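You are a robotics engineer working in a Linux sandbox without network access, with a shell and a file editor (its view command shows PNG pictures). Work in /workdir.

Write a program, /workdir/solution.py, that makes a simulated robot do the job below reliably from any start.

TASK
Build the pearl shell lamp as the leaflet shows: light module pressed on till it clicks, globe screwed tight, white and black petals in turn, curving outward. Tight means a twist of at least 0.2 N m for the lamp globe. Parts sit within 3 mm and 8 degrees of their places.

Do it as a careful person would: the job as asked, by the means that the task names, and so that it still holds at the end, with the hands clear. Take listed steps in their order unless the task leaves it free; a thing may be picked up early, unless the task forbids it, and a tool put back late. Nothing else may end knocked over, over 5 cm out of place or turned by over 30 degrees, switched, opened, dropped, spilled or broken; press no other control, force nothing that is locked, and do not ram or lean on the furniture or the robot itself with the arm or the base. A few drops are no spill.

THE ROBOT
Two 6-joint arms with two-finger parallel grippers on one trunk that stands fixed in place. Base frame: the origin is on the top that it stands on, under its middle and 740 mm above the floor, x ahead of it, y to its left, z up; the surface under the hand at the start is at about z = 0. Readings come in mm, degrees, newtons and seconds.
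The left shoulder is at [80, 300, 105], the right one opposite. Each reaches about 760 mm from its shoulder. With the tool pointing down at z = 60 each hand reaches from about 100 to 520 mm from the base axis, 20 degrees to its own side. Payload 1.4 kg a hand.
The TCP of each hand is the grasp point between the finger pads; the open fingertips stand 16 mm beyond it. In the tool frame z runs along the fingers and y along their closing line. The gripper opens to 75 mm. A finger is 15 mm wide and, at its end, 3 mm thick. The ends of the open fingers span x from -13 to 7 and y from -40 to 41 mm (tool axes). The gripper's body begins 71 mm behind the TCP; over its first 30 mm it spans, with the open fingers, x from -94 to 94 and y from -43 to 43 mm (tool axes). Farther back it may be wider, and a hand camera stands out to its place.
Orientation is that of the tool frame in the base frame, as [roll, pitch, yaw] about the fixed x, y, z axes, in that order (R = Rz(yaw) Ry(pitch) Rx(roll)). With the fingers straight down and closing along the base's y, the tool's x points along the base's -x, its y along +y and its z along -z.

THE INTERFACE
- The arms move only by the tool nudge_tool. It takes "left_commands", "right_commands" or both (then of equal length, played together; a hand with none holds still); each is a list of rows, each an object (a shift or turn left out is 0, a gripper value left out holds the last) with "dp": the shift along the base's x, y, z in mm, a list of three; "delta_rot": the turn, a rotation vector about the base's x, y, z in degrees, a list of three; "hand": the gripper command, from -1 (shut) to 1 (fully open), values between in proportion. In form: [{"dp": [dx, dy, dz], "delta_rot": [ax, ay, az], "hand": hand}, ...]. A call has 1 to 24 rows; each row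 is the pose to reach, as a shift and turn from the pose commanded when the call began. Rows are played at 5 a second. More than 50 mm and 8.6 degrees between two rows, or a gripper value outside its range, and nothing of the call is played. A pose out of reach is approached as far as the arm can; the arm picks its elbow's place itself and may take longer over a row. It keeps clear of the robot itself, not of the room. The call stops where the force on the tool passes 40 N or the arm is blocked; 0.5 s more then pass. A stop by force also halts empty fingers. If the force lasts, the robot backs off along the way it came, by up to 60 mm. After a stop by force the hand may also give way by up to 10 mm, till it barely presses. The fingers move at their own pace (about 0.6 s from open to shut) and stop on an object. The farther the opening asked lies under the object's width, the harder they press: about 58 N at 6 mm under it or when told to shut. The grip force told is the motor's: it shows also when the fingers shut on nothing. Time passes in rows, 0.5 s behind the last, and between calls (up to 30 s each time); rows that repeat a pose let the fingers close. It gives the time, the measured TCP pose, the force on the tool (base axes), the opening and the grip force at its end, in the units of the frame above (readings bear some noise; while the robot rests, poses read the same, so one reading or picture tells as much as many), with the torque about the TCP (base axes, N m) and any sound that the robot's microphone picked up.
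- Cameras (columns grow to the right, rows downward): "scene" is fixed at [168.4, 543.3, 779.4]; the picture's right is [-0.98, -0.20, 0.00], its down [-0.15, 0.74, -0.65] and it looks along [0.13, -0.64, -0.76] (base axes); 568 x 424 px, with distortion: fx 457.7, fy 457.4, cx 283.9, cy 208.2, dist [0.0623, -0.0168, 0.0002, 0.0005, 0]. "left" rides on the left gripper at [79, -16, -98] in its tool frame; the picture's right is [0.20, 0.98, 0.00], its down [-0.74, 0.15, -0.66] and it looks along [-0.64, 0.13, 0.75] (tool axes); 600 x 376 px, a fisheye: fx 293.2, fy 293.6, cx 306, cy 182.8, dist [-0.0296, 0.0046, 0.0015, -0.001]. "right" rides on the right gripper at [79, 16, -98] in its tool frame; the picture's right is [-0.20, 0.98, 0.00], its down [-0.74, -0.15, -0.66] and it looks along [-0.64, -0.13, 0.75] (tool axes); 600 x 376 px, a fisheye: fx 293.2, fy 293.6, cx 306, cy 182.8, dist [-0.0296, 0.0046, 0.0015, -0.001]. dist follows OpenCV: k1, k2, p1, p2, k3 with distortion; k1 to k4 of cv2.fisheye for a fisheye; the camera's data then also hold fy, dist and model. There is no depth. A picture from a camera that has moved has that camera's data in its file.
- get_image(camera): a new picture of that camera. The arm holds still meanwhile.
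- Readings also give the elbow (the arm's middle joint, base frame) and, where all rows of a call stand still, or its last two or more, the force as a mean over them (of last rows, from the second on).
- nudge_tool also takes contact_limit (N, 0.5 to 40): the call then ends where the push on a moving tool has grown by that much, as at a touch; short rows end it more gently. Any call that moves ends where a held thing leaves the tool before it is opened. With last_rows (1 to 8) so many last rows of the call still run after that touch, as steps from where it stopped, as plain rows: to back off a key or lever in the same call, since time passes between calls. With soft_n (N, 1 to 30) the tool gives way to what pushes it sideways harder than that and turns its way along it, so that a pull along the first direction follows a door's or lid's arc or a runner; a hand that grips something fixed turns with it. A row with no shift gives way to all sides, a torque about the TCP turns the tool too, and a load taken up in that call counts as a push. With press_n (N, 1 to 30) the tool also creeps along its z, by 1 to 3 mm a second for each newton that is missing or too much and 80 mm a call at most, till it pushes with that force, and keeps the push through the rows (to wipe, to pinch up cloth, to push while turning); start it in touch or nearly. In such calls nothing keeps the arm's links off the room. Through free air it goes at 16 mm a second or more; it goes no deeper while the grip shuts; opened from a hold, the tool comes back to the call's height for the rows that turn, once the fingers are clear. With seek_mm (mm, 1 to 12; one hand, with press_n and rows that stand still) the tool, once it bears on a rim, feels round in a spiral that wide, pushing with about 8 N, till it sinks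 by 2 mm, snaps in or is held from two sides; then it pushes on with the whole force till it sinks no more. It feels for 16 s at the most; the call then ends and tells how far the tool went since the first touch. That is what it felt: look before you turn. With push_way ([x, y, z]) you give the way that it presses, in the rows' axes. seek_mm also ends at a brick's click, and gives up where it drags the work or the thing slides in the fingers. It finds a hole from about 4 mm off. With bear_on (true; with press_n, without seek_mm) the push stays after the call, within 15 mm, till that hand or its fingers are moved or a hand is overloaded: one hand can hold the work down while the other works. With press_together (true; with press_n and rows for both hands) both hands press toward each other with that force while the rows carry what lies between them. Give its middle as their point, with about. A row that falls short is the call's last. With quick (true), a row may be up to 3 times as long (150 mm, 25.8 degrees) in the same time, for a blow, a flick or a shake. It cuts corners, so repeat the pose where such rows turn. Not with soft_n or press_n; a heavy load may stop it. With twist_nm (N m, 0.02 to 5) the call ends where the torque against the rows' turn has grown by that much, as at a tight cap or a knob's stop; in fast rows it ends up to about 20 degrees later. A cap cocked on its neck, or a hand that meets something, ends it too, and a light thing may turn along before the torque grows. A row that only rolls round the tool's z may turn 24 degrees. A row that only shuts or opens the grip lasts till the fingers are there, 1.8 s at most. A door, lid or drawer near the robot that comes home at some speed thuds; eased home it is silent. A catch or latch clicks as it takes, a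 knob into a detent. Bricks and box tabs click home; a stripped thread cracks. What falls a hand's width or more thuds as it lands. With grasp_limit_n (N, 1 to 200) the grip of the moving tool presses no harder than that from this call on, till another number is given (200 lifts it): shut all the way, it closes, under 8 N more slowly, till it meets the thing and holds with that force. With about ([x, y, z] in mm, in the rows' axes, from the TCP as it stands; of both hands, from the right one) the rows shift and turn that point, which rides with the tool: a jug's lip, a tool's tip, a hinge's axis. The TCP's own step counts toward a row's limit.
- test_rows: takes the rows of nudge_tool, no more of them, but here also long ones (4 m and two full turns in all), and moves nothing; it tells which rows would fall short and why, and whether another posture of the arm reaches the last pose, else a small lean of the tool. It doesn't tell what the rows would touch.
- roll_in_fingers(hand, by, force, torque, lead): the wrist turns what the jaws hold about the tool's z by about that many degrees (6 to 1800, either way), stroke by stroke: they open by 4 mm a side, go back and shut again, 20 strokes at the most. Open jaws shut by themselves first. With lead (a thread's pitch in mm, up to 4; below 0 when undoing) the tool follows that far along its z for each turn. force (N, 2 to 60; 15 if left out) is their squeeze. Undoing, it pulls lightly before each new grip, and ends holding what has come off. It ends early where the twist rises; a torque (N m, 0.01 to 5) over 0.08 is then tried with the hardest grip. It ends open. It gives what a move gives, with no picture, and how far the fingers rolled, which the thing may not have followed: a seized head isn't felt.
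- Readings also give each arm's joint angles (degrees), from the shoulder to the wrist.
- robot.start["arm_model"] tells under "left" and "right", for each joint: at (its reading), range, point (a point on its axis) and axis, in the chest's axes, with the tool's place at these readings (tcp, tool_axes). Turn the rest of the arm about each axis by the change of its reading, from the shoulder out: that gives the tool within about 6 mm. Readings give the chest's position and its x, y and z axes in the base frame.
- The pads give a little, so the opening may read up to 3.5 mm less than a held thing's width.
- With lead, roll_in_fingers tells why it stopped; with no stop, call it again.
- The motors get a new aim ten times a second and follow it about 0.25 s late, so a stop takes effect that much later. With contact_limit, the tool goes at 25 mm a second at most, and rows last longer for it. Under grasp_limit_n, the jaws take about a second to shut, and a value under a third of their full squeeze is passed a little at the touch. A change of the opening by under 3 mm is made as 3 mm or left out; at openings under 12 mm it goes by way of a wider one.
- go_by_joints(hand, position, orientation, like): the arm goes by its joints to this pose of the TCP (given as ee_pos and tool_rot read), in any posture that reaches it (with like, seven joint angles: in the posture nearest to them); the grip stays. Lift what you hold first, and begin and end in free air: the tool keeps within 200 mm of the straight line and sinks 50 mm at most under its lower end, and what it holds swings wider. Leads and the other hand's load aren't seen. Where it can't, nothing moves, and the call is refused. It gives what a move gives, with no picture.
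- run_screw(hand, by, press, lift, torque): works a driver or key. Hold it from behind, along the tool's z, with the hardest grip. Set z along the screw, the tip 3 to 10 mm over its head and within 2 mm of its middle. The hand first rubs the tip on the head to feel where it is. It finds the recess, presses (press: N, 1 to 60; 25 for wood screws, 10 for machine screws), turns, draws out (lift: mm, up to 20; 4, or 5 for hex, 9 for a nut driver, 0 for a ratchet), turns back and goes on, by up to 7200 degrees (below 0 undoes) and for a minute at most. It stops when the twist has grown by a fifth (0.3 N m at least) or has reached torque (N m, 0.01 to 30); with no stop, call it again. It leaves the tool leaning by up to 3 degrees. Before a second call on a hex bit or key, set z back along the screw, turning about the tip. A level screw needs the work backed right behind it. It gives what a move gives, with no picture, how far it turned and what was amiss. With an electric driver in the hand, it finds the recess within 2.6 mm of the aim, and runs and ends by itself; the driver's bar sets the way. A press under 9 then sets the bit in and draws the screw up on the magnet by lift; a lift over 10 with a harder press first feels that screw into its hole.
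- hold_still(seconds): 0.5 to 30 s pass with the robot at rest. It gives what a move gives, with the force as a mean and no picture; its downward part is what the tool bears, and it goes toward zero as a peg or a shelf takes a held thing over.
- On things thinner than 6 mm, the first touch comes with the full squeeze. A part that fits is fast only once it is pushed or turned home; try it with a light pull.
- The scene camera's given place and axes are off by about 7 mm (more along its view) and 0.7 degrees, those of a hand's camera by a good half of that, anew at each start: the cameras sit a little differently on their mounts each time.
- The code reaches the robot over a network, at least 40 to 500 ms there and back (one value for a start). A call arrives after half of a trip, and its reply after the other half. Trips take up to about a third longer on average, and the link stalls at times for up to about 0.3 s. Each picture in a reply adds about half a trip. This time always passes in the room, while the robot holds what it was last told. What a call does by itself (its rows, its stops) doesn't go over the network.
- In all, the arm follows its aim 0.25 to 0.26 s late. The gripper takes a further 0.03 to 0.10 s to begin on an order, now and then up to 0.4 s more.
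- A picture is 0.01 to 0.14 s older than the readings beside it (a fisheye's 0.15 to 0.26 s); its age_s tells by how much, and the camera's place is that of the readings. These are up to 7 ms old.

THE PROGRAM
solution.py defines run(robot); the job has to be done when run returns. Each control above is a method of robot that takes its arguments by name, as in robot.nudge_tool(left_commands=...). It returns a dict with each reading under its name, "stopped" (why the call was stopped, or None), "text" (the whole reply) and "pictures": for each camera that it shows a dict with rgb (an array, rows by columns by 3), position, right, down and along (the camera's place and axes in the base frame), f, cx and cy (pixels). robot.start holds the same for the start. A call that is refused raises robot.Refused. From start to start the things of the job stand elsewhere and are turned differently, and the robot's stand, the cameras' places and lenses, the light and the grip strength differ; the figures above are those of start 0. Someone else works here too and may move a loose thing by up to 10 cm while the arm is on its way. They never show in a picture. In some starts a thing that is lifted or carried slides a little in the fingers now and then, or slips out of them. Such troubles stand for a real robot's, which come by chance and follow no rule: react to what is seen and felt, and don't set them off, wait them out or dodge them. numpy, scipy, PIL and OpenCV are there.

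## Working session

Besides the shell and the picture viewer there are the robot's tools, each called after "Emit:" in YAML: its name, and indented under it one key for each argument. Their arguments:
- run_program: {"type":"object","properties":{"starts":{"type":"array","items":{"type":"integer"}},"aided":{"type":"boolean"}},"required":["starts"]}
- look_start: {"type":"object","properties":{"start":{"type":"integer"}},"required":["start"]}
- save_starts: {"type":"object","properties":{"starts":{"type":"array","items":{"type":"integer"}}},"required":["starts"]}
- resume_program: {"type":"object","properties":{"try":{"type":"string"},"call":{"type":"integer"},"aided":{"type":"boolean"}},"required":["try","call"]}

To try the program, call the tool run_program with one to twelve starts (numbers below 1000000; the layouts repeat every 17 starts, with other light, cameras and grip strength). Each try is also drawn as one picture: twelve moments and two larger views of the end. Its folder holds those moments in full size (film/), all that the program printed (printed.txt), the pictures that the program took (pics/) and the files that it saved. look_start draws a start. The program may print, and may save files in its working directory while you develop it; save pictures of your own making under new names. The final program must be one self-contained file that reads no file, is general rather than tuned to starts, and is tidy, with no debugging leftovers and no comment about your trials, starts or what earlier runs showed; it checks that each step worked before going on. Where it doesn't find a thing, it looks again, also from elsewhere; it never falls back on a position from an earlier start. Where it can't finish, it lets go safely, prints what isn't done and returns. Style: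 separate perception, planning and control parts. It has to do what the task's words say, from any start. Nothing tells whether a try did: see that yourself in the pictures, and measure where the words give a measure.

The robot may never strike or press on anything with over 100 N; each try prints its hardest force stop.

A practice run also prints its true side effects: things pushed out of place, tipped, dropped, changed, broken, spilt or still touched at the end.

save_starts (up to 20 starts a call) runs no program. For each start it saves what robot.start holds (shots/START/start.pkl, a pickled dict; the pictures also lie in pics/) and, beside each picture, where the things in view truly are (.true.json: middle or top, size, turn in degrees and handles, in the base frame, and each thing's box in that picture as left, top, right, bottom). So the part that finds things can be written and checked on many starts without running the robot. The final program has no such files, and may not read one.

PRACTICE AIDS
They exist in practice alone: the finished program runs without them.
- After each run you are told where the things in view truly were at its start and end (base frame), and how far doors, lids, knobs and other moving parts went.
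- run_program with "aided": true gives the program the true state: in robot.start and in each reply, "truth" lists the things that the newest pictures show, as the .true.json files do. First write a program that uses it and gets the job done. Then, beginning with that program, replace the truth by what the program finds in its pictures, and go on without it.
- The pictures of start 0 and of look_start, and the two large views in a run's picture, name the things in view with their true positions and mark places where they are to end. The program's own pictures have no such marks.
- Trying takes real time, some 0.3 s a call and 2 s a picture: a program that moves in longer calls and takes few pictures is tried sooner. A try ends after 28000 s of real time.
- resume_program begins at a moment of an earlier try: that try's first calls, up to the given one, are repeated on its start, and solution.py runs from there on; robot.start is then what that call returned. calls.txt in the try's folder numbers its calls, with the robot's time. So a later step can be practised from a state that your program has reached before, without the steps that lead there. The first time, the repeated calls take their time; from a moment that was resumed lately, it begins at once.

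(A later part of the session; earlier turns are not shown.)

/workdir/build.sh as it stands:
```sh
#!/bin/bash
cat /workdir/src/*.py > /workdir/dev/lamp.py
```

```bash
cd /workdir && cat src/30_room.py src/35_routes.py
```

```text
# ======================================================================================
# PLANNING: free space, paths, grasps and the way of each part to the lamp
# ======================================================================================

OPEN = 75.0
PARKED = np.array([-45.0, -30, 97, 70, 90, 0])
JOINT_WEIGHTS = np.array([1.5, 1.3, 1.0, 0.9, 0.9, 0.7])
FAR = 30.0  # clearances beyond this are not told apart
LEAFLET_FOOT, LEAFLET_LEAN = 470.0, 0.73  # the leaflet stands behind the parts and leans back

# Bodies are lists of balls: x, y, z, radius.
ARM_BALLS = [
    np.array([(0, 0, z, 38) for z in (60, 110, 160, 210)] + [(0, 0, 264, 48)]),
    np.array([(x, 0, 60, 38) for x in (20, 70, 120, 170, 210)]),
    np.array([(0, 0, 0, 44), (37, 0, 0, 40)]),
    np.array([(0, 0, 0, 40)])]
PALM_BALLS = np.array([(x, y, -82, 22) for x in (-76, -45, -14) for y in (-27, 0, 27)]
                      + [(-44, 0, z, 33) for z in (-110, -135)] + [(25, 0, -106, 18), (52, 0, -104, 20)])
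FIXED_BALLS = np.array([(62, 300 * side, z, 50) for side in (1, -1) for z in (35, 70, 108)]
                       + [(-2, 0, 15, 55)] + [(-5 - 0.25 * z, 0, z, 42) for z in range(60, 700, 45)])
PLATES = np.array([(x, y * side, 6) for x in range(21, 96, 4) for y in range(203, 406, 4) for side in (1, -1)])


@lru_cache(maxsize=64)
def hand_balls(side, gap):
    balls = []
    for z in (14.5, 10, 5, 0, -6, -13, -21, -30, -41, -54):
        back, front, *edges = (np.interp(z, FINGER_SECTIONS[:, 0], column) for column in FINGER_SECTIONS.T[1:])
        size = (edges[2] - edges[1]) / 2
        for x in np.linspace(back + size * 0.6, front - size * 0.8, int((front - back) / (2 * size + 1)) + 2):
            inner, outer = (np.interp(x, (back, front), pair) for pair in (edges[:2], edges[:1:-1]))
            radius = max((outer - inner) / 2, 0.7 * size)
            balls += [(x, way * (gap / 2 + inner + radius), z, radius) for way in (1, -1)]
    return np.r_[balls, PALM_BALLS, [(*ArmModel.MOUNT * [1, SIDES[side], 1], 25)]]


@lru_cache(maxsize=None)
def part_balls(kind):
    points = thinned(SHAPES[kind].skin, 12.0)
    return np.c_[points, np.full(len(points), 3.0)]


def placed(pose, balls):
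    points = apply(pose, balls[:, :3])
    return np.concatenate([points, np.broadcast_to(balls[:, 3:], points.shape[:-1] + (1,))], -1)


def gap_between(balls, others):
    """The least gap between each of several bodies and one other body."""
    flat = balls.reshape(-1, 4)
    gaps = (cdist(flat[:, :3], others[:, :3]) - others[:, 3]).min(1) - flat[:, 3]
    return gaps.reshape(balls.shape[:-1]).min(-1)


@dataclass
class Posture:
    """An arm's joints, the gap of its fingers, and the balls of what it holds, in the tool's frame."""

    joints: np.ndarray
    gap: float = OPEN
    load: np.ndarray = field(default_factory=lambda: np.zeros((0, 4)))


def arm_balls(arm, posture):
    """The balls of the upper arm, of the rest of the arm, and of the hand with its load."""
    *links, tool = arm.links(posture.joints)
    upper, *lower = (placed(link, balls) for link, balls in zip(links, ARM_BALLS))
    return upper, np.concatenate(lower, -2), placed(tool, np.r_[hand_balls(arm.side, round(posture.gap)), posture.load])


class Room:
    """The free space of one arm among the things and beside the other arm."""

    def __init__(self, world, side, things, other=None):
        self.world, self.side, self.arm = world, side, world.arms[side]
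        self.cloud = cKDTree(np.concatenate([PLATES] + [apply(thing.pose, thing.shape.skin) for thing in things]))
        self.height = self.cloud.maxes[2]
        self.bodies = np.concatenate([FIXED_BALLS, *arm_balls(world.arms[other_side(side)], other or Posture(PARKED))])
        self.wall = world.free_ahead

    def clearance(self, joints, gap, load=None):
        """How far the arm keeps from everything, for each row of joint angles."""
        posture = Posture(joints, gap) if load is None else Posture(joints, gap, load)
        upper, lower, hand = arm_balls(self.arm, posture)
        balls = np.concatenate([lower, hand], 1)
        x, _, z, radius = np.moveaxis(balls, -1, 0)
        gaps = np.minimum(z - radius + 3 * (radius < 3), FAR)
        gaps = np.minimum(gaps, np.where(z - radius < 290, (self.wall - x + LEAFLET_LEAN * z) * 0.8 - radius, FAR))
        for chosen, size in ((radius < 8, 8), (radius >= 8, 45)):
            chosen &= z - radius < self.height + FAR
            near = self.cloud.query(balls[chosen][:, :3], distance_upper_bound=FAR + size)[0]
            gaps[chosen] = np.minimum(gaps[chosen], near - radius[chosen])
        near = (cdist(self.bodies[:, :3], balls[:, [0, 5, 7, 8, -1], :3].reshape(-1, 3)).min(1) < 330)
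        gaps = np.minimum(gaps.min(1), gap_between(balls, self.bodies[near]) if near.any() else FAR)
        own = norm(hand[:, :, None, :3] - upper[:, None, :, :3], axis=-1) - hand[:, :, None, 3] - upper[:, None, :, 3]
        return np.minimum(gaps, own.min((1, 2)))

    def costs(self, stations, least=2.0):
        """The cost of each candidate that has to pass all stations, each of tool poses and a gap."""
        joints = [self.arm.joints_for(tools) for tools, _ in stations]
        margin = np.min([joint_margin(q) for q in joints], 0)
        stretch = np.nan_to_num(np.min([q[:, 2] for q in joints], 0))
        room = np.where((margin > 3) & (stretch > 26), FAR, -np.inf)
        for q, (_, gaps) in zip(joints, stations):
            gaps = np.broadcast_to(gaps, room.shape)
            for gap in np.unique(gaps):
                chosen = (gaps == gap) & (room > least)
                if chosen.any():
                    room[chosen] = np.minimum(room[chosen], self.clearance(q[chosen], gap))
        cost = 8 / np.maximum(margin, 1) + 6 / np.maximum(room - least + 1, 1) + np.maximum(50 - stretch, 0) / 15
        return np.where(room > least, cost, np.inf)

    def path(self, start, goal, gap, load=None):
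        """Joint angles to pass on the way from start to goal, or None."""
        ends = np.array([start, goal])
        nodes = [ends] + [self.arm.joints_for(shift(z=rise) @ self.arm.tool(ends)) for rise in (40, 90, 160)]
        for posture in ([-25, 95, 70, 90], [-10, 70, 75, 90], [-50, 110, 60, 90]):
            nodes.append(np.c_[ends[:, 0], [posture] * 2, ends[:, 5]])
        random = np.random.default_rng(0)
        for extra in (0, 40, 150):
            nodes.append(start + random.random((extra, 1)) * (goal - start) + random.normal(0, 25, (extra, 6)))
            points = np.concatenate(nodes)
            points = np.r_[ends, points[2:][joint_margin(points[2:]) > 3]]
            room = self.clearance(points, gap, load)
            usable = (room > 8) | (np.arange(len(points)) < 2)
            way = self.shortest_way(points[usable], room[usable], gap, load)
            if way is not None:
                return way
        return None

    def shortest_way(self, points, room, gap, load):
        queue, reached = [(0.0, 0.0, 0, [])], set()
        lengths = cdist(points * JOINT_WEIGHTS, points * JOINT_WEIGHTS) + 5
        for _ in range(600):
            if not queue:
                break
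            _, length, node, way = heapq.heappop(queue)
            if node in reached or way and not self.passable(points[[way[-1], node]], room[[way[-1], node]], gap, load):
                continue
            if node == 1:
                return points[way[1:] + [1]]
            reached.add(node)
            for onward in set(range(len(points))) - reached:
                total = length + lengths[node, onward]
                heapq.heappush(queue, (total + lengths[onward, 1] * (onward != 1), total, onward, way + [node]))
        return None

    def passable(self, ends, room, gap, load):
        """Whether a straight move of the joints keeps well clear; less is asked close to tight ends."""
        travel = 7 * norm((ends[1] - ends[0]) * JOINT_WEIGHTS)
        share = np.linspace(0, 1, int(travel / 20) + 3)[1:-1]
        needed = np.minimum(room[0] - 1 + share * travel / 25, room[1] - 1 + (1 - share) * travel / 25)
        joints = ends[0] + share[:, None] * (ends[1] - ends[0])
        return all((self.clearance(joints[k::3], gap, load) > np.minimum(needed[k::3], 20)).all()
                   for k in (1, 0, 2) if len(share) > k)


def other_side(side):
    return "right" if side == "left" else "left"


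# ---- grasps and routes ----

APPROACH = 65.0  # how far before a grasp the hand stops to look
HOVER = 14.0  # how far above its seat's mouth a part is held for the last look
PAD = shift(1, 0, -8)  # from the middle of the pads to the tool
LEAN_IN, LEAN_ALONG = 15.0, 7.0  # a petal's tilt when a corner of its tab is set into the slot
PINCH_SLOPE = 28.0
ROUND_PARTS = {  # the width, the opening to take it with, and the heights at which the pads may hold it
    "battery": (27.0, 46, (33.0, 9.0)), "module": (35.5, 54, (15.0, 7.0)), "globe": (56.5, OPEN, (47.0, 31.0))}
SEATS = {  # the height of the foot of each round part where it begins to enter, and where it comes to rest
    "battery": (SOCKET_TOP, BASE_TOP), "module": (80.0, SOCKET_TOP), "globe": (86.0, 53.0)}


@dataclass(eq=False)
class Grasp:
    """The tool's pose in a part's frame, the fingers' gap before and after, and how much it is disliked."""

    tool: np.ndarray
    opening: float
    width: float
    cost: float = 0.0


@dataclass(eq=False)
class Step:
    """One action with a part: pick, pass (to the other hand), lay (down) or fit (into the lamp)."""

    action: str
    side: str
    grasp: Grasp
    pose: np.ndarray
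    cost: float
    seat: np.ndarray = None

    @property
    def tool(self):
        return self.pose @ self.grasp.tool


@lru_cache(maxsize=None)
def round_grasps(kind):
    """Grasps across the diameter, from the top (tilt 0) round to the bottom."""
    width, opening, heights = ROUND_PARTS[kind]
    return [Grasp(shift(z=height) @ turn("x", 180) @ turn("y", tilt) @ PAD, opening, width,
                  min(abs(wrapped(tilt, 180 if kind != "globe" else 90)), 45) / 30)
            for height in heights for tilt in range(-180, 180, 15)]


@lru_cache(maxsize=None)
def tab_grasps():
    """Grasps across a petal's tab from either face, leaning along it and, if need be, askew."""
    grasps = []
    for face, flip, lean, (depth, low), (roll, askew), opening in itertools.product(
            (1, -1), (0, 180), range(-45, 61, 15), ((6.5, 0), (4, 0.4), (2.2, 1)),
            ((0, 0), (12, 0), (-12, 0), (0, 20), (0, -20), (24, 0), (-24, 0)), (34, 25)):
        across = turn("z", -90 * face) @ turn("y", 90) @ turn("z", 180)
        tool = (shift(z=7) @ turn("z", roll) @ turn("y", askew) @ across @ turn("y", lean) @ turn("z", flip)
                @ shift(0, 0, depth - 16))
        cost = abs(lean) / 60 + low + (roll / 12) ** 2 + abs(askew) / 10 + (opening < 30) * 0.7 + (flip == 0) * 0.3
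        grasps.append(Grasp(tool, opening, 15.0, cost))
    return grasps


@lru_cache(maxsize=None)
def pinch_grasps():
    """Grasps on both faces of a petal's blade, from its tip and swung to either side."""
    along = shift(0, 12.4, 72) @ turn("x", 180 - PINCH_SLOPE)
    return [Grasp(along @ turn("y", swing) @ turn("z", flip) @ PAD, 36, 3.8, (swing / 40) ** 2)
            for swing in range(-75, 76, 15) for flip in (0, 180)]


def part_turns(kind):
    """The turns about its own axis that leave a part looking the same."""
    return turn("z", np.zeros(1) if is_petal(kind) else np.arange(0.0, 360, 15))


def slot_pose(base, slot):
    """The pose of a petal in a slot, its hollow side outward."""
    return base @ turn("z", 60.0 * slot - 90) @ shift(0, SLOT_RING, BASE_TOP - TAB_DEPTH)


def drag_way(grasp_tool):
    """The way along a slot that leads away from the wrist."""
    return np.where(grasp_tool[..., 0, 2] < 0, -1.0, 1.0)


def leaning(way, share=1.0):
    return turn("x", LEAN_IN * share) @ turn("y", LEAN_ALONG * share * way)


def best_steps(action, side, grasps, poses, costs, seat=None):
    """For each grasp, the step with its cheapest pose; costs has a row for each pose."""
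    return [Step(action, side, grasp, poses[column.argmin()], column.min() + grasp.cost, seat)
            for grasp, column in zip(grasps, costs.reshape(len(poses), -1).T) if column.min() < np.inf]


def tools_for(poses, grasps):
    return (poses[:, None] @ np.array([grasp.tool for grasp in grasps])).reshape(-1, 4, 4)


def pick_steps(room, kind, pose, grasps=None, action="pick"):
    """The ways in which one hand can take a part that lies at this pose, or lay it there."""
    if grasps is None:
        grasps = tab_grasps() if is_petal(kind) else round_grasps(kind)
    poses = pose @ part_turns(kind)
    tools, openings = tools_for(poses, grasps), np.tile([grasp.opening for grasp in grasps], len(poses))
    costs = np.full(len(tools), np.inf)
    down = (tools[:, 2, 2] < -0.3) & (abs(tools[:, 2, 1]) < 0.6)
    costs[down] = room.costs([(station[down], openings[down]) for station in (
        tools, tools @ shift(z=-12), tools @ shift(z=-30), tools @ shift(z=-APPROACH), shift(z=45) @ tools)])
    return best_steps(action, room.side, grasps, poses, costs + 1.5 * (1 + tools[:, 2, 2]) + abs(tools[:, 2, 1]))


def fit_steps(room, kind, seat, grasps=None):
    """The ways in which one hand can set a part into its seat and leave it there."""
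    if grasps is None:
        grasps = pinch_grasps() if is_petal(kind) else round_grasps(kind)
    poses = seat @ part_turns(kind)
    tools = tools_for(poses, grasps)
    widths = np.tile([round(grasp.width) for grasp in grasps], len(poses))
    loose = np.minimum(widths + 20, OPEN)
    if is_petal(kind):
        held = np.array([grasp.tool for grasp in grasps])
        entering = seat @ shift(z=TAB_DEPTH) @ leaning(drag_way(held)) @ held
    else:
        entering = shift(z=SEATS[kind][0] - SEATS[kind][1]) @ tools
    stations = [(shift(z=2) @ tools, loose), (entering, widths), (shift(z=HOVER + 10) @ entering, widths),
                (tools @ shift(z=-25), loose), (tools @ shift(z=-50), loose)]
    return best_steps("fit", room.side, grasps, poses, room.costs(stations, 1.0) + 3 * (1 + tools[:, 2, 2]), seat)


def hands_apart(side, grasp, other_grasp):
    """The gap between two hands on one part, while the second comes and the first leaves."""
    gaps = []
    for back, other_back in ((0, 0), (0, 25), (0, APPROACH), (25, 0), (APPROACH, 0)):
        giver = placed(grasp.tool @ shift(z=-back), hand_balls(side, round(min(grasp.width + 16, OPEN))))
        taker = hand_balls(other_side(side), round(other_grasp.opening))
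        gaps.append(gap_between(placed(other_grasp.tool @ shift(z=-other_back), taker), giver))
    return min(gaps)


class Planner:
    """Chooses the next step that brings a part nearer to one of its seats."""

    def __init__(self, world, kind, seats):
        self.world, self.kind, self.seats = world, kind, seats
        self.rooms = {side: Room(world, side, world.things) for side in SIDES}
        self.fits = {side: sorted((step for seat, extra in seats for step in self.priced(side, seat, extra)),
                                  key=lambda step: step.cost) for side in SIDES}

    def priced(self, side, seat, extra, grasps=None):
        steps = fit_steps(self.rooms[side], self.kind, seat, grasps)
        for step in steps:
            step.cost += extra
        return steps

    def from_table(self, pose, rooms=None, may_lay=True):
        """The best way to pick up a part; its cost includes all that has to follow."""
        picks = [step for room in (rooms or self.rooms).values() for step in pick_steps(room, self.kind, pose)]
        ranked = []
        for pick in picks:
            direct = [fit.cost for fit in self.fits[pick.side] if fit.grasp is pick.grasp]
            passed = [fit.cost + 4 for fit in self.fits[other_side(pick.side)][:1]]
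            ranked.append((pick.cost + min(direct + passed + [20]), len(ranked), pick))
        best = None
        for hope, _, pick in sorted(ranked)[:40 if may_lay else 3]:
            if best is not None and hope > best.cost - 0.7:
                break
            onward = self.from_hand(pick.side, pick.grasp, pick.pose if may_lay else None, quick=True)
            if onward is not None and (best is None or pick.cost + onward.cost < best.cost):
                best = Step("pick", pick.side, pick.grasp, pick.pose, pick.cost + onward.cost)
        return best

    def from_hand(self, side, grasp, lay_like=None, quick=False):
        """The best next step for a part in a hand; it may be laid down if a resting pose is given."""
        steps = []
        if not is_petal(self.kind) or grasp.width < 10:
            steps += [step for seat, extra in self.seats for step in self.priced(side, seat, extra, [grasp])]
        if not any(step.cost < 8 for step in steps):
            steps += self.passes(side, grasp)
        if lay_like is not None and not any(step.cost < 20 for step in steps):
            steps += [Step("lay", side, grasp, None, 20)] if quick else self.lay_steps(side, grasp, lay_like)
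        return min(steps, key=lambda step: step.cost, default=None)

    def passes(self, side, grasp):
        """The hand-over after which the other hand can fit the part best."""
        options = []
        for fit in self.fits[other_side(side)][:12]:
            for spin in turn("z", np.zeros(1) if is_petal(self.kind) else np.array([90.0, 270.0])):
                taking = Grasp(spin @ fit.grasp.tool, fit.grasp.opening, fit.grasp.width)
                gap = hands_apart(side, grasp, taking)
                if gap > 5:
                    options.append((fit.cost + 2 + 10 / gap, len(options), taking))
        best = None
        for cost, _, taking in sorted(options)[:6]:
            if best is None or cost < best.cost - 2:
                pose, strain = self.meeting(side, grasp, taking)
                if pose is not None and (best is None or cost + strain < best.cost):
                    best = Step("pass", other_side(side), taking, pose, cost + strain)
        return [best] if best else []

    def meeting(self, side, grasp, taking):
        """A pose of the part in the air at which both hands can hold it, and how strained that is."""
        random, count = np.random.default_rng(0), 2500
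        sign, other = SIDES[side], other_side(side)
        tools = (turn("z", -sign * random.uniform(0, 130, count)) @ turn("y", random.uniform(85, 180, count))
                 @ turn("z", random.uniform(0, 360, count)))
        poses = tools @ inv(grasp.tool)
        poses[:, :3, 3] = random.uniform([200, -130, 120], [400, 130, 280], (count, 3))
        stations = {hand: [poses @ hold.tool @ shift(z=-back) for back in (0, APPROACH + 10)]
                    for hand, hold in ((side, grasp), (other, taking))}
        joints = {hand: [self.world.arms[hand].joints_for(tools) for tools in stations[hand]] for hand in stations}
        margin = np.min([joint_margin(q) for hand in joints for q in joints[hand]], 0)
        gaze = sum(np.maximum((stations[hand][0] @ self.world.arms[hand].mount)[:, 2, :3] @ [0, -0.45, 1] + 0.7, 0)
                   for hand in stations)
        hope = 12 / np.maximum(margin, 0.1) + gaze + poses[:, 2, 3] / 300
        for index in np.argsort(hope)[:25]:
            if margin[index] < 6:
                continue
            bodies, clear = [], True
            for hand, hold in ((side, grasp), (other, taking)):
                ends = np.array([q[index] for q in joints[hand]])
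                load = placed(inv(hold.tool), part_balls(self.kind))
                clear = clear and self.rooms[hand].clearance(ends, hold.opening, load).min() > 25
                bodies.append(arm_balls(self.world.arms[hand], Posture(ends[0], hold.opening)))
            if clear and all(gap_between(np.concatenate(one[:2]), np.concatenate(two)) > 15
                             for one, two in (bodies, bodies[::-1])):
                return poses[index], hope[index]
        return None, np.inf

    def lay_steps(self, side, grasp, like):
        """The free place at which to lay a part so that it can be taken on from there."""
        random, count = np.random.default_rng(1), 400
        shape, room = SHAPES[self.kind], self.rooms[side]
        rest = resting_pose(self.kind, like)
        places = random.uniform([130, -330, 0], [430, 330, 0], (count, 3))
        poses = shift(*places.T) @ turn("z", random.uniform(0, 360, count)) @ rest
        space = room.cloud.query(apply(poses, shape.points[::3]).reshape(-1, 3))[0].reshape(count, -1).min(1)
        space = np.minimum(space, gap_between(placed(poses, part_balls(self.kind)), FIXED_BALLS))
        options = []
        for index in [k for k in np.argsort(abs(places[:, 1]) + abs(places[:, 0] - 250) / 2) if space[k] > 30][:60]:
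            for lay in pick_steps(room, self.kind, poses[index], [grasp], "lay"):
                things = self.world.things + [Thing(self.kind, lay.pose)]
                onward = self.from_table(lay.pose, {hand: Room(self.world, hand, things) for hand in SIDES}, False)
                if onward is not None:
                    options.append(Step("lay", side, grasp, lay.pose, 8 + lay.cost + onward.cost))
            if len(options) >= 4:
                break
        return options


def resting_pose(kind, like):
    """The pose, about the origin, in which a part rests steadily in about the given attitude."""
    if is_petal(kind):
        return shift(0, 50) @ PETAL_RESTS[0 if like[2, 1] > 0 else 1]
    shape = SHAPES[kind]
    if abs(like[2, 2]) < 0.7:
        return shift(-shape.middle[2], 0, shape.points[:, 0].max()) @ turn("y", 90)
    return np.eye(4) if like[2, 2] > 0 else shift(z=2 * shape.middle[2]) @ turn("x", 180)
```

```bash
cd /workdir && cat dev/plan1.py dev/t4.py dev/ds.py dev/exp_insert.py dev/collect.py; ls /tmp/*.pkl
```

```text
from ds import *
import time,json
np.set_printoptions(precision=1,suppress=True,linewidth=220)
def world(L):
    st=pickle.load(open(f'/workdir/shots/{L}/start.pkl','rb')); W=World(st)
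    if L<12: W.things=pickle.load(open(f'/tmp/world{102+L}.pkl','rb'))
    return W
def show(s): return None if s is None else f"{s.action} {s.side[0]} {s.cost:.1f}"
def carry(W,t,seats):
    t0=time.time(); P=Planner(W,t.kind,seats); s=P.from_table(t.pose); o=[show(s)]; W.things.remove(t); like=t.pose
    for i in range(6):
        if s is None or s.action=='fit': break
        if s.action=='lay':
            t=Thing(t.kind,s.pose); W.things.append(t); s=Planner(W,t.kind,seats).from_table(t.pose); W.things.remove(t)
        else: s=Planner(W,t.kind,seats).from_hand(s.side,s.grasp,like)
        o.append(show(s))
    print('  ',t.kind[:5],o,'%.1fs'%(time.time()-t0)); return s
if __name__=='__main__':
  for L in map(int,sys.argv[1:]):
    W=world(L); B=W.base.pose; print(L,B[:2,3])
    for k in ('battery','module','globe'):
        seat=B@shift(z=SEATS[k][1]); carry(W,W.all(k)[0],[(seat,0)]); W.things.append(Thing(k,seat))
    for k,slots in (('white petal',[0,2,4]),('black petal',[1,3,5])):
        for t in W.all(k):
            seats=[(slot_pose(B,i),0) for i in slots]; s=carry(W,t,seats); i=0 if s is None or s.seat is None else [norm(x[0]-s.seat)<1 for x in seats].index(True)
            W.things.append(Thing(k,seats[i][0])); slots.pop(i)
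from ds import *
import time
np.set_printoptions(precision=1,suppress=True,linewidth=220)
def build(s,nb=0,verbose=False):
    d=load(s); W=World(start_of(s,d)); A=W.arms; V=[View(A[r['h']],r['pic'],r['gap']) for r in d['rec']]; S=V[:20]+[v for v,r in zip(V,d['rec']) if r['tag']=='base']*nb; T=[time.time()]
    for h in A: learn_table_colour([v for v in S if v.arm is A[h]]); W.find_mount([v for v in S if v.arm is A[h]][:10:3])
    for v in V: v.mask_fingers(); v.even_light()
    T.append(time.time()); W.find_base(S); n0=[sum(x.arm is a for x in W.base.sightings) for a in A.values()]; W.calibrate(); W.locate(W.base,S,5); W.calibrate(); T.append(time.time())
    W.find(W.missing(),S,(1.5,.5)); T.append(time.time())
    for slack in (5,3):
        for t in W.things: W.locate(t,S,slack)
        W.calibrate()
    T.append(time.time())
    if W.missing(): print('  second pass',W.missing()); W.find(W.missing(),S)
    print(s,'base views',n0,'t',np.diff(T),'missing',W.missing())
    return d,W,V,S
def compare(d,W):
    TT=[]
    for r in d['rec']:
        TT+=[t for t in r['truth'] if t['name'] in NAME and not any(u['name']==t['name'] and u['centre']==t['centre'] for u in TT)]
    cen=lambda t:apply(t.pose,[0,13.5,49] if is_petal(t.kind) else [0,0,{'base':31,'battery':20,'module':12,'globe':39}[t.kind]])
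    P=[(t,min([u for u in TT if NAME[u['name']]==t.kind],key=lambda u:norm(cen(t)-u['centre']))) for t in W.things if t.kind!='rack']
    a=np.array([cen(t) for t,u in P]); b=np.array([u['centre'] for t,u in P]); x=least_squares(lambda x:(apply(shift(*x[:2])@turn('z',x[2]),a)-b).ravel(),np.zeros(3),loss='cauchy').x; G=shift(*x[:2])@turn('z',x[2]); o=''
    for (t,u),e in zip(P,apply(G,a)-b):
        o+=f" {t.kind[:2]}:{norm(e):.1f}"+(f"/{angle_between(t.pose[:3,2],UP)-u['tilt']:.0f}" if is_petal(t.kind) else '')+f"({t.evidence:.1f}/{len(t.sightings)})"
    print('   gauge',x,o,' racks',[(round(t.evidence,1),len(t.sightings)) for t in W.all('rack')])
def draw(v,things,k=2):
    im=cv2.resize(v.rgb,None,fx=k,fy=k,interpolation=cv2.INTER_CUBIC)
    for t in things:
        T=inv(v.pose)@t.pose
        if apply(T,t.shape.middle)[2]<20: continue
        for u in v.camera.project(apply(T,t.shape.outline(inv(T)[:3,3])[0])): cv2.circle(im,tuple(np.round((u+.5)*k-.5).astype(int)),0 if k<2 else 1,(255,0,0),-1)
    return im[:260*k][::-1,::-1]
if __name__=='__main__':
    for s in map(int,sys.argv[1:]):
        d,W,V,S=build(s); compare(d,W); pickle.dump([Thing(t.kind,t.pose) for t in W.things],open(f'/tmp/world{s}.pkl','wb'))

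    lib.sheet([draw(V[k],W.things,1) for k in range(3,20) if k not in (10,11)],3)
import sys; sys.path.insert(0,'/workdir/dev')
import pickle,glob,cv2,numpy as np
def load(s):
    d=pickle.load(open(f'/workdir/runs/037_start{s}/data.pkl','rb'))
    F=sorted(glob.glob(f'/workdir/runs/037_start{s}/pics/*.png'))[3:]
    for r,f in zip(d['rec'],F): r['pic']['rgb']=cv2.imread(f)[...,::-1].copy(); r['file']=f
    return d
from lamp import *
NAME={'lamp base':'base','lamp battery':'battery','light module':'module','lamp globe':'globe','white shell petal':'white petal','black shell petal':'black petal'}
def truepose(t,sign=1):
    n=NAME[t['name']]; c=shift(*t['centre'])@turn('z',t['yaw'])
    if 'petal' in n: return c@turn('x',sign*t['tilt'])@shift(0,-13.5,-49)
    if n=='globe': return c@turn('y',t['tilt'])@shift(z=-39)
    return c@shift(z=-{'base':31,'battery':20,'module':12}[n])
import lib
def start_of(s,d):
    import json
    st={'pictures':{}}
    for h in SIDES:
        p=json.load(open(f'/workdir/runs/037_start{s}/pics/000_{h}.json')); p['rgb']=cv2.imread(f'/workdir/runs/037_start{s}/pics/000_{h}.png')[...,::-1].copy()
        ref=[r for r in d['rec'] if r['h']==h][0]['pic']; p={**ref,**{k:p[k] for k in ('position','right','down','along','rgb')}}
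        T=picture_pose(p)@inv(d['mount'][h]); st[h+'_ee_pos']=T[:3,3]; st[h+'_tool_rot']=lib.eul(T[:3,:3]); st['pictures'][h]=p
    return st
PAL=np.array([(255,200,0),(0,0,255),(255,100,0),(255,255,170),(255,255,255),(170,220,255),(0,140,120),(190,140,70),(30,30,30),(110,110,110)])
import sys; sys.path.insert(0,'/workdir/dev')
from lib import *
K=np.array([350,350,350,18,14,12.])
def main(robot):
    b=CArm(robot,'right'); B=np.array([301,53,0.]); Z=np.array([0,0,1.])
    S=slotT(B,-128); A=np.array([.35,.5,.6,1.0,1.6,1.6])
    def near(r,p): return min(thing(r,'petal'),key=lambda t:np.linalg.norm(np.array(t['centre'])-p))
    def kin(): return (inv(S)@T4(*b.at)@inv(G))[:3,3]
    def T(tag=''):
        t=near(b.r,S[:3,3]); c=(inv(S)@np.r_[t['centre'],1])[:3]-[0,13.5,49]
        print(tag,int(c[2]),kin().round(1),end='|'); return t
    def to(a,O):
        q=a.qof(*PR(O@G)); a.toq(q); dither(a,q,.6)
        return 0*q
    b.grip(-1,grasp_limit_n=200); b.rest(); b.sync(); q=qest('right',b.r); dither(b,q,.4)
    G=inv(S)@T4(*b.at); T('in'); print()
    for amp,off in [(a,o) for a in (.3,0) for o in [(0,0),(0,2),(2,2),(-2,2),(0,3.5),(2,-1),(-2,-1)]]:
        b.lin(b.at[0]+25*Z,mm=5,hold=1); off=np.r_[off,0]
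        def P(p,k=1): return S@T4(p,rx(15*k)@ry(7*k))
        bias=to(b,P(off+[-3,2,18])); print(amp,off[:2],end=' ')
        def Q(p,F,k=1):
            O=P(p,k); q=b.qof(*PR(O@G)); F=S[:3,:3]@np.array(F); W=np.r_[F,np.cross((O[:3,3]-(O@G)[:3,3])/1000,F)]
            return q+bias+np.degrees(jac(b.h,q).T@W/K)
        def path(q1,n,hold=0,amp=0):
            q0=path.q; path.q=q1; qrows(b,[q0+(q1-q0)*min(1,(i+1)/n)+A*amp*(-1)**i*min(1,(n+hold-1-i)/2) for i in range(n+hold)])
        path.q=ik(b.h,b.p,b.R)
        path(Q(off+[-3,2,12],[0,0,0]),5,1); T('down'); p0=kin(); Fx=0; Fy=-1.5
        for i in range(10):
            p=kin(); 
            if p[2]<11: break
            path(Q(p+[1.5*(i>0),-1.5,0]+Z*(min(p[2]-1.5,12)-p[2]),[Fx,Fy,-1.5]),2,4,amp); T()
            if kin()[0]-p[0]<1: Fx+=1.2
            if kin()[0]>off[0]+7: Fx=-1
            Fx=min(Fx,6)
        p=kin()*[1,1,0]
        path(Q(p+7*Z,[0,0,-1],0),8,0,amp)
        path(Q(p,[0,0,-1],0),6,1,amp); t=T('HOME'); print(t['tilt'],brief(b.r,'lamp base')[0][0][:2])
run=harness(main)
import sys; sys.path.insert(0,'/workdir/dev')
from lib import *
import json
SURVEY=[[-50,-13,102,61,87,25],[-53,-25,97,78,86,23],[-45,-45,116,80,82,17],[0,-45,116,80,82,17],[0,-24,96,78,90,0],[0,-4,93,60,90,0],[33,-14,84,81,84,94],[29,-31,111,81,85,45],[45,-44,115,79,90,0],[50,-38,102,73,72,71]]
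PARK=np.array([-25,-25,97,70,90,0.])
def run(robot):
    things={}; rec=[]; rng=np.random.default_rng(startno())
    def note(r):
        for t in r.get('truth',[]): things[(t['name'],tuple(np.round(np.array(t['centre'])/8)))]={k:v for k,v in t.items() if k!='box'}
    note(robot.start); arms={h:Arm(robot,h) for h in SIDE}
    def look(a,tag):
        a.rows([(a.p,a.R)]*2); r=robot.get_image(camera=a.h); note(r); p=r['pictures'][a.h]
        rec.append(dict(tag=tag,h=a.h,gap=a.r[a.h+'_finger_gap'],q=a.q,cmd=ik(a.h,a.p,a.R),pic={k:v for k,v in p.items() if k!='rgb'},truth=r.get('truth')))
    for h,a in arms.items():
        for q in SURVEY: a.toq(np.array(q,float)); look(a,'survey')
        a.toq(PARK)
    B=np.array([t for t in things.values() if t['name']=='lamp base'][0]['centre'],float); B[2]=40
    def ok(h,p,R):
        q=ik(h,p,R)
        if margin(q)<6 or q[1]<-55: return None
        E=p+np.array([[0,0,16],[-94,45,-70],[-94,-45,-70],[95,0,-98],[-44,0,-180]])@R.T
        if (E[:,2]<85).any() or (E[:,0]-.73*E[:,2]>440).any() or (np.hypot(E[:,0]+10,E[:,1])<95).any() or (E[:,1]*SIDE[h]<-170).any(): return None
        return q
    def views(h,X,n,d0,d1,pmax,dirs):
        C=[]
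        for i in range(3000):
            az=np.degrees(np.arctan2(X[1]-300*SIDE[h],X[0]-60)); R=ori(az+rng.uniform(-60,60),rng.uniform(0,pmax),rng.uniform(-110,110))
            v=R@dirs; p=X-v/np.linalg.norm(v)*rng.uniform(d0,d1)-R@[79,0,-98]; q=ok(h,p,R)
            if q is not None: C.append(q)
            if len(C)>60: break
        if not C: return []
        C=np.array(C); S=[C[0]]
        for i in range(n-1): S.append(C[np.min([np.linalg.norm((C-s)*[2,1,1,1,1,.5],axis=1) for s in S],0).argmax()])
        return sorted(S,key=lambda q:q[5])
    def go(a,q):
        q0=ik(a.h,a.p,a.R)
        if any(ok(a.h,*fk(a.h,q0+(q-q0)*t)) is None for t in np.linspace(0,1,12)):
            m=np.array([q0[0],-25,97,70,90,0.]); a.toq(m); m[0]=q[0]; a.toq(m)
        a.toq(q)
    for h,a in arms.items():
        V=views(h,B,5,190,260,65,np.array([-.33,0,1])) or views(h,B,5,260,380,75,np.array([-.33,0,1]))
        for q in V: go(a,q); look(a,'base')
        for t in list(things.values()):
            X=np.array(t['centre'],float)
            if X[1]*SIDE[h]<=0 or any(w in t['name'] for w in ('base','leaflet','half')): continue
            for q in views(h,X,2,190,215,45,np.array([-.4,0,1])): go(a,q); look(a,t['name'])
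        go(a,PARK)
    pickle.dump(dict(rec=rec,things=list(things.values()),mount={h:T4(*mount(robot.start,h)) for h in SIDE}),open('data.pkl','wb'))
/tmp/anch102.pkl
/tmp/anch103.pkl
/tmp/anch104.pkl
/tmp/anch105.pkl
/tmp/anch106.pkl
/tmp/anch107.pkl
/tmp/anch108.pkl
/tmp/anch109.pkl
/tmp/anch110.pkl
/tmp/anch111.pkl
/tmp/anch112.pkl
/tmp/anch113.pkl
/tmp/world102.pkl
/tmp/world103.pkl
/tmp/world104.pkl
/tmp/world105.pkl
/tmp/world106.pkl
/tmp/world107.pkl
/tmp/world108.pkl
/tmp/world109.pkl
/tmp/world110.pkl
/tmp/world111.pkl
/tmp/world112.pkl
/tmp/world113.pkl
```

```bash
cd /workdir && ./build.sh && export OMP_NUM_THREADS=1 OPENBLAS_NUM_THREADS=1 && cd dev && (python plan1.py 0 1 2 3 4 5 > /tmp/p1a.txt 2>&1 & python plan1.py 6 7 8 9 10 11 > /tmp/p1b.txt 2>&1; wait); cat /tmp/p1a.txt /tmp/p1b.txt
```

```text
0 [ 367.5 -104.8]
   batte ['pick l 4.5', 'fit l 2.4'] 0.5s
   modul ['pick r 2.8', 'fit r 1.6'] 0.7s
   globe ['pick r 6.7', 'fit r 4.6'] 0.5s
   white ['pick l 7.9', 'pass r 5.8', 'fit r 1.1'] 0.9s
   white ['pick l 7.6', 'pass r 5.8', 'fit r 1.5'] 0.5s
   white ['pick r 7.3', 'pass l 5.6', 'fit l 1.3'] 0.8s
   black ['pick r 9.4', 'pass l 5.2', 'fit l 1.2'] 0.5s
   black ['pick r 12.0', 'pass l 8.1', 'fit l 2.3'] 0.4s
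   black ['pick r 14.4', 'pass l 8.7', 'fit l 2.3'] 0.4s
1 [391.6  35. ]
   batte ['pick l 3.3', 'fit l 1.8'] 0.6s
   modul ['pick r 4.5', 'fit r 2.3'] 0.6s
   globe ['pick r 5.5', 'fit r 3.2'] 0.6s
   white ['pick l 7.3', 'pass r 5.4', 'fit r 1.1'] 0.7s
   white ['pick l 8.0', 'pass r 6.5', 'fit r 1.6'] 0.8s
   white ['pick l 14.8', 'pass r 11.1', 'fit r 3.4'] 0.5s
   black ['pick r 6.3', 'pass l 4.7', 'fit l 1.1'] 1.0s
   black ['pick r 7.3', 'pass l 5.6', 'fit l 1.3'] 0.8s
   black ['pick r 21.7', 'lay r 17.0', 'pick l 7.3', 'pass r 5.7', 'fit r 1.4'] 3.0s
2 [171.  -77.9]
   batte ['pick l 3.2', 'fit l 2.0'] 0.6s
   modul ['pick r 2.6', 'fit r 1.4'] 0.7s
   globe ['pick l 5.5', 'fit l 3.3'] 0.6s
   white ['pick l 7.2', 'pass r 5.2', 'fit r 1.2'] 0.7s
   white ['pick l 13.8', 'pass r 5.9', 'fit r 1.4'] 0.3s
   white ['pick r 6.7', 'pass l 4.8', 'fit l 1.2'] 0.7s
   black ['pick r 6.2', 'pass l 4.4', 'fit l 1.0'] 0.8s
   black ['pick r 8.8', 'pass l 6.9', 'fit l 1.8'] 0.5s
   black ['pick r 25.1', 'lay r 17.1', 'pick l 6.6', 'pass r 4.9', 'fit r 1.3'] 2.9s
3 [377.5 -18.6]
   batte ['pick l 3.4', 'fit l 1.9'] 0.5s
   modul ['pick r 4.5', 'fit r 2.3'] 0.6s
   globe ['pick r 5.8', 'fit r 3.2'] 0.5s
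   white ['pick l 6.3', 'pass r 4.7', 'fit r 1.2'] 0.7s
   white ['pick l 7.6', 'pass r 5.6', 'fit r 1.3'] 0.5s
   white ['pick r 8.2', 'pass l 5.8', 'fit l 1.3'] 0.7s
   black ['pick l 6.7', 'pass r 5.0', 'fit r 1.1'] 0.8s
   black ['pick r 10.0', 'pass l 5.4', 'fit l 1.3'] 0.5s
   black ['pick r 10.1', 'pass l 8.6', 'fit l 2.4'] 0.8s
4 [219.7  34.6]
   batte ['pick r 2.9', 'fit r 1.7'] 0.7s
   modul ['pick r 3.0', 'fit r 1.8'] 0.9s
   globe ['pick l 6.8', 'fit l 3.5'] 0.7s
   white ['pick l 6.8', 'pass r 4.9', 'fit r 1.0'] 1.0s
   white ['pick l 7.3', 'pass r 5.4', 'fit r 1.3'] 1.0s
   white ['pick r 9.2', 'pass l 5.1', 'fit l 1.7'] 0.8s
   black ['pick r 7.2', 'pass l 4.5', 'fit l 1.2'] 0.6s
   black ['pick r 30.8', 'lay r 25.9', 'pick l 6.9', 'pass r 5.2', 'fit r 1.1'] 3.1s
   black [None] 0.1s
5 [395.3  27.4]
   batte ['pick r 4.1', 'fit r 2.3'] 0.6s
   modul ['pick l 3.3', 'fit l 1.7'] 0.8s
   globe ['pick r 5.4', 'fit r 3.3'] 0.5s
   white ['pick l 6.9', 'pass r 5.3', 'fit r 1.3'] 0.8s
   white ['pick l 7.5', 'pass r 5.9', 'fit r 1.3'] 0.7s
   white ['pick r 7.5', 'pass l 5.7', 'fit l 1.4'] 0.5s
   black ['pick l 6.7', 'pass r 5.0', 'fit r 1.1'] 0.8s
   black ['pick r 6.3', 'pass l 4.7', 'fit l 1.2'] 0.9s
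   black ['pick r 21.8', 'lay r 18.9', 'pick l 9.2', 'pass r 7.6', 'fit r 2.6'] 3.3s
6 [419.   17.1]
   batte ['pick l 3.6', 'fit l 2.0'] 0.4s
   modul ['pick l 3.5', 'fit l 1.9'] 0.8s
   globe ['pick r 5.4', 'fit r 3.2'] 0.6s
   white ['pick r 6.6', 'pass l 4.8', 'fit l 1.1'] 1.2s
   white ['pick l 7.2', 'pass r 5.6', 'fit r 1.3'] 0.9s
   white ['pick l 21.6', 'lay l 16.9', 'pick r 7.3', 'pass l 5.6', 'fit l 1.5'] 4.4s
   black ['pick r 6.5', 'pass l 4.7', 'fit l 1.2'] 0.9s
   black [None] 0.2s
   black ['pick r 21.7', None] 0.5s
7 [163.1  23.2]
   batte ['pick r 4.5', 'fit r 2.4'] 0.5s
   modul ['pick l 2.5', 'fit l 1.4'] 0.8s
   globe ['pick l 5.4', 'fit l 3.1'] 0.6s
   white ['pick l 6.5', 'pass r 4.8', 'fit r 1.3'] 0.7s
   white ['pick r 7.5', 'pass l 5.5', 'fit l 1.2'] 0.9s
   white ['pick l 8.0', 'pass r 6.1', 'fit r 1.3'] 0.5s
   black [None] 0.3s
   black ['pick r 7.2', 'pass l 5.3', 'fit l 1.2'] 0.3s
   black ['pick l 18.5', 'pass r 9.0', 'fit r 3.0'] 0.4s
8 [392.5 248. ]
   batte ['pick l 3.2', 'fit l 1.4'] 0.4s
   modul ['pick l 2.6', 'fit l 1.4'] 0.7s
   globe ['pick l 5.3', 'fit l 3.4'] 0.5s
   white ['pick l 11.1', 'pass r 9.7', 'fit r 2.8'] 0.4s
   white ['pick l 23.1', 'lay l 19.7', 'pick r 8.4', 'pass l 4.9', 'fit l 1.3'] 1.6s
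   white ['pick l 22.8', 'lay l 16.6', 'pick r 6.3', 'pass l 4.8', 'fit l 1.2'] 4.0s
   black ['pick r 6.4', 'pass l 4.6', 'fit l 1.1'] 0.9s
   black ['pick r 9.3', 'pass l 7.0', 'fit l 2.4'] 0.4s
   black ['pick r 11.5', 'pass l 7.4', 'fit l 2.6'] 0.5s
9 [381.9 135.7]
   batte ['pick l 2.8', 'fit l 1.6'] 0.6s
   modul ['pick l 3.0', 'fit l 1.6'] 0.6s
   globe ['pick r 5.0', 'fit r 3.2'] 0.6s
   white ['pick r 6.2', 'pass l 4.6', 'fit l 1.0'] 1.0s
   white ['pick l 8.2', 'pass r 6.1', 'fit r 1.8'] 0.7s
   white [None] 0.1s
   black ['pick r 7.7', 'pass l 5.0', 'fit l 1.1'] 0.5s
   black ['pick r 7.2', 'pass l 5.4', 'fit l 1.3'] 0.4s
   black ['pick r 25.4', 'lay r 23.7', 'pick l 11.0', 'pass r 7.9', 'fit r 2.2'] 1.6s
10 [ 329.6 -204. ]
   batte ['pick r 2.8', 'fit r 1.4'] 0.6s
   modul ['pick r 2.6', 'fit r 1.4'] 0.6s
   globe ['pick r 5.5', 'fit r 3.2'] 0.5s
   white ['pick l 8.1', 'pass r 5.2', 'fit r 1.2'] 0.6s
   white ['pick l 6.4', 'pass r 4.9', 'fit r 1.2'] 0.7s
   white ['pick l 23.8', 'lay l 21.5', 'pick r 9.4', 'pass l 7.8', 'fit l 2.2'] 4.4s
   black ['pick r 9.5', 'pass l 6.2', 'fit l 1.7'] 0.4s
   black ['pick r 9.1', 'pass l 7.3', 'fit l 1.8'] 0.7s
   black ['pick r 21.8', 'lay r 18.3', 'pick l 8.6', 'pass r 7.0', 'fit r 2.0'] 3.9s
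11 [191.5 104.2]
   batte ['pick l 2.6', 'fit l 1.4'] 0.5s
   modul ['pick l 2.6', 'fit l 1.4'] 0.8s
   globe ['pick l 7.7', 'pass r 5.7', 'fit r 1.4'] 0.9s
   white ['pick l 6.3', 'pass r 4.6', 'fit r 1.1'] 0.6s
   white ['pick l 9.0', 'pass r 7.4', 'fit r 2.0'] 0.6s
   white ['pick l 11.2', 'pass r 7.2', 'fit r 2.4'] 0.4s
   black ['pick r 7.5', 'pass l 5.5', 'fit l 1.4'] 0.6s
   black ['pick r 6.3', 'pass l 4.8', 'fit l 1.3'] 0.8s
   black ['pick l 8.2', 'pass r 6.0', 'fit r 1.3'] 0.8s
```

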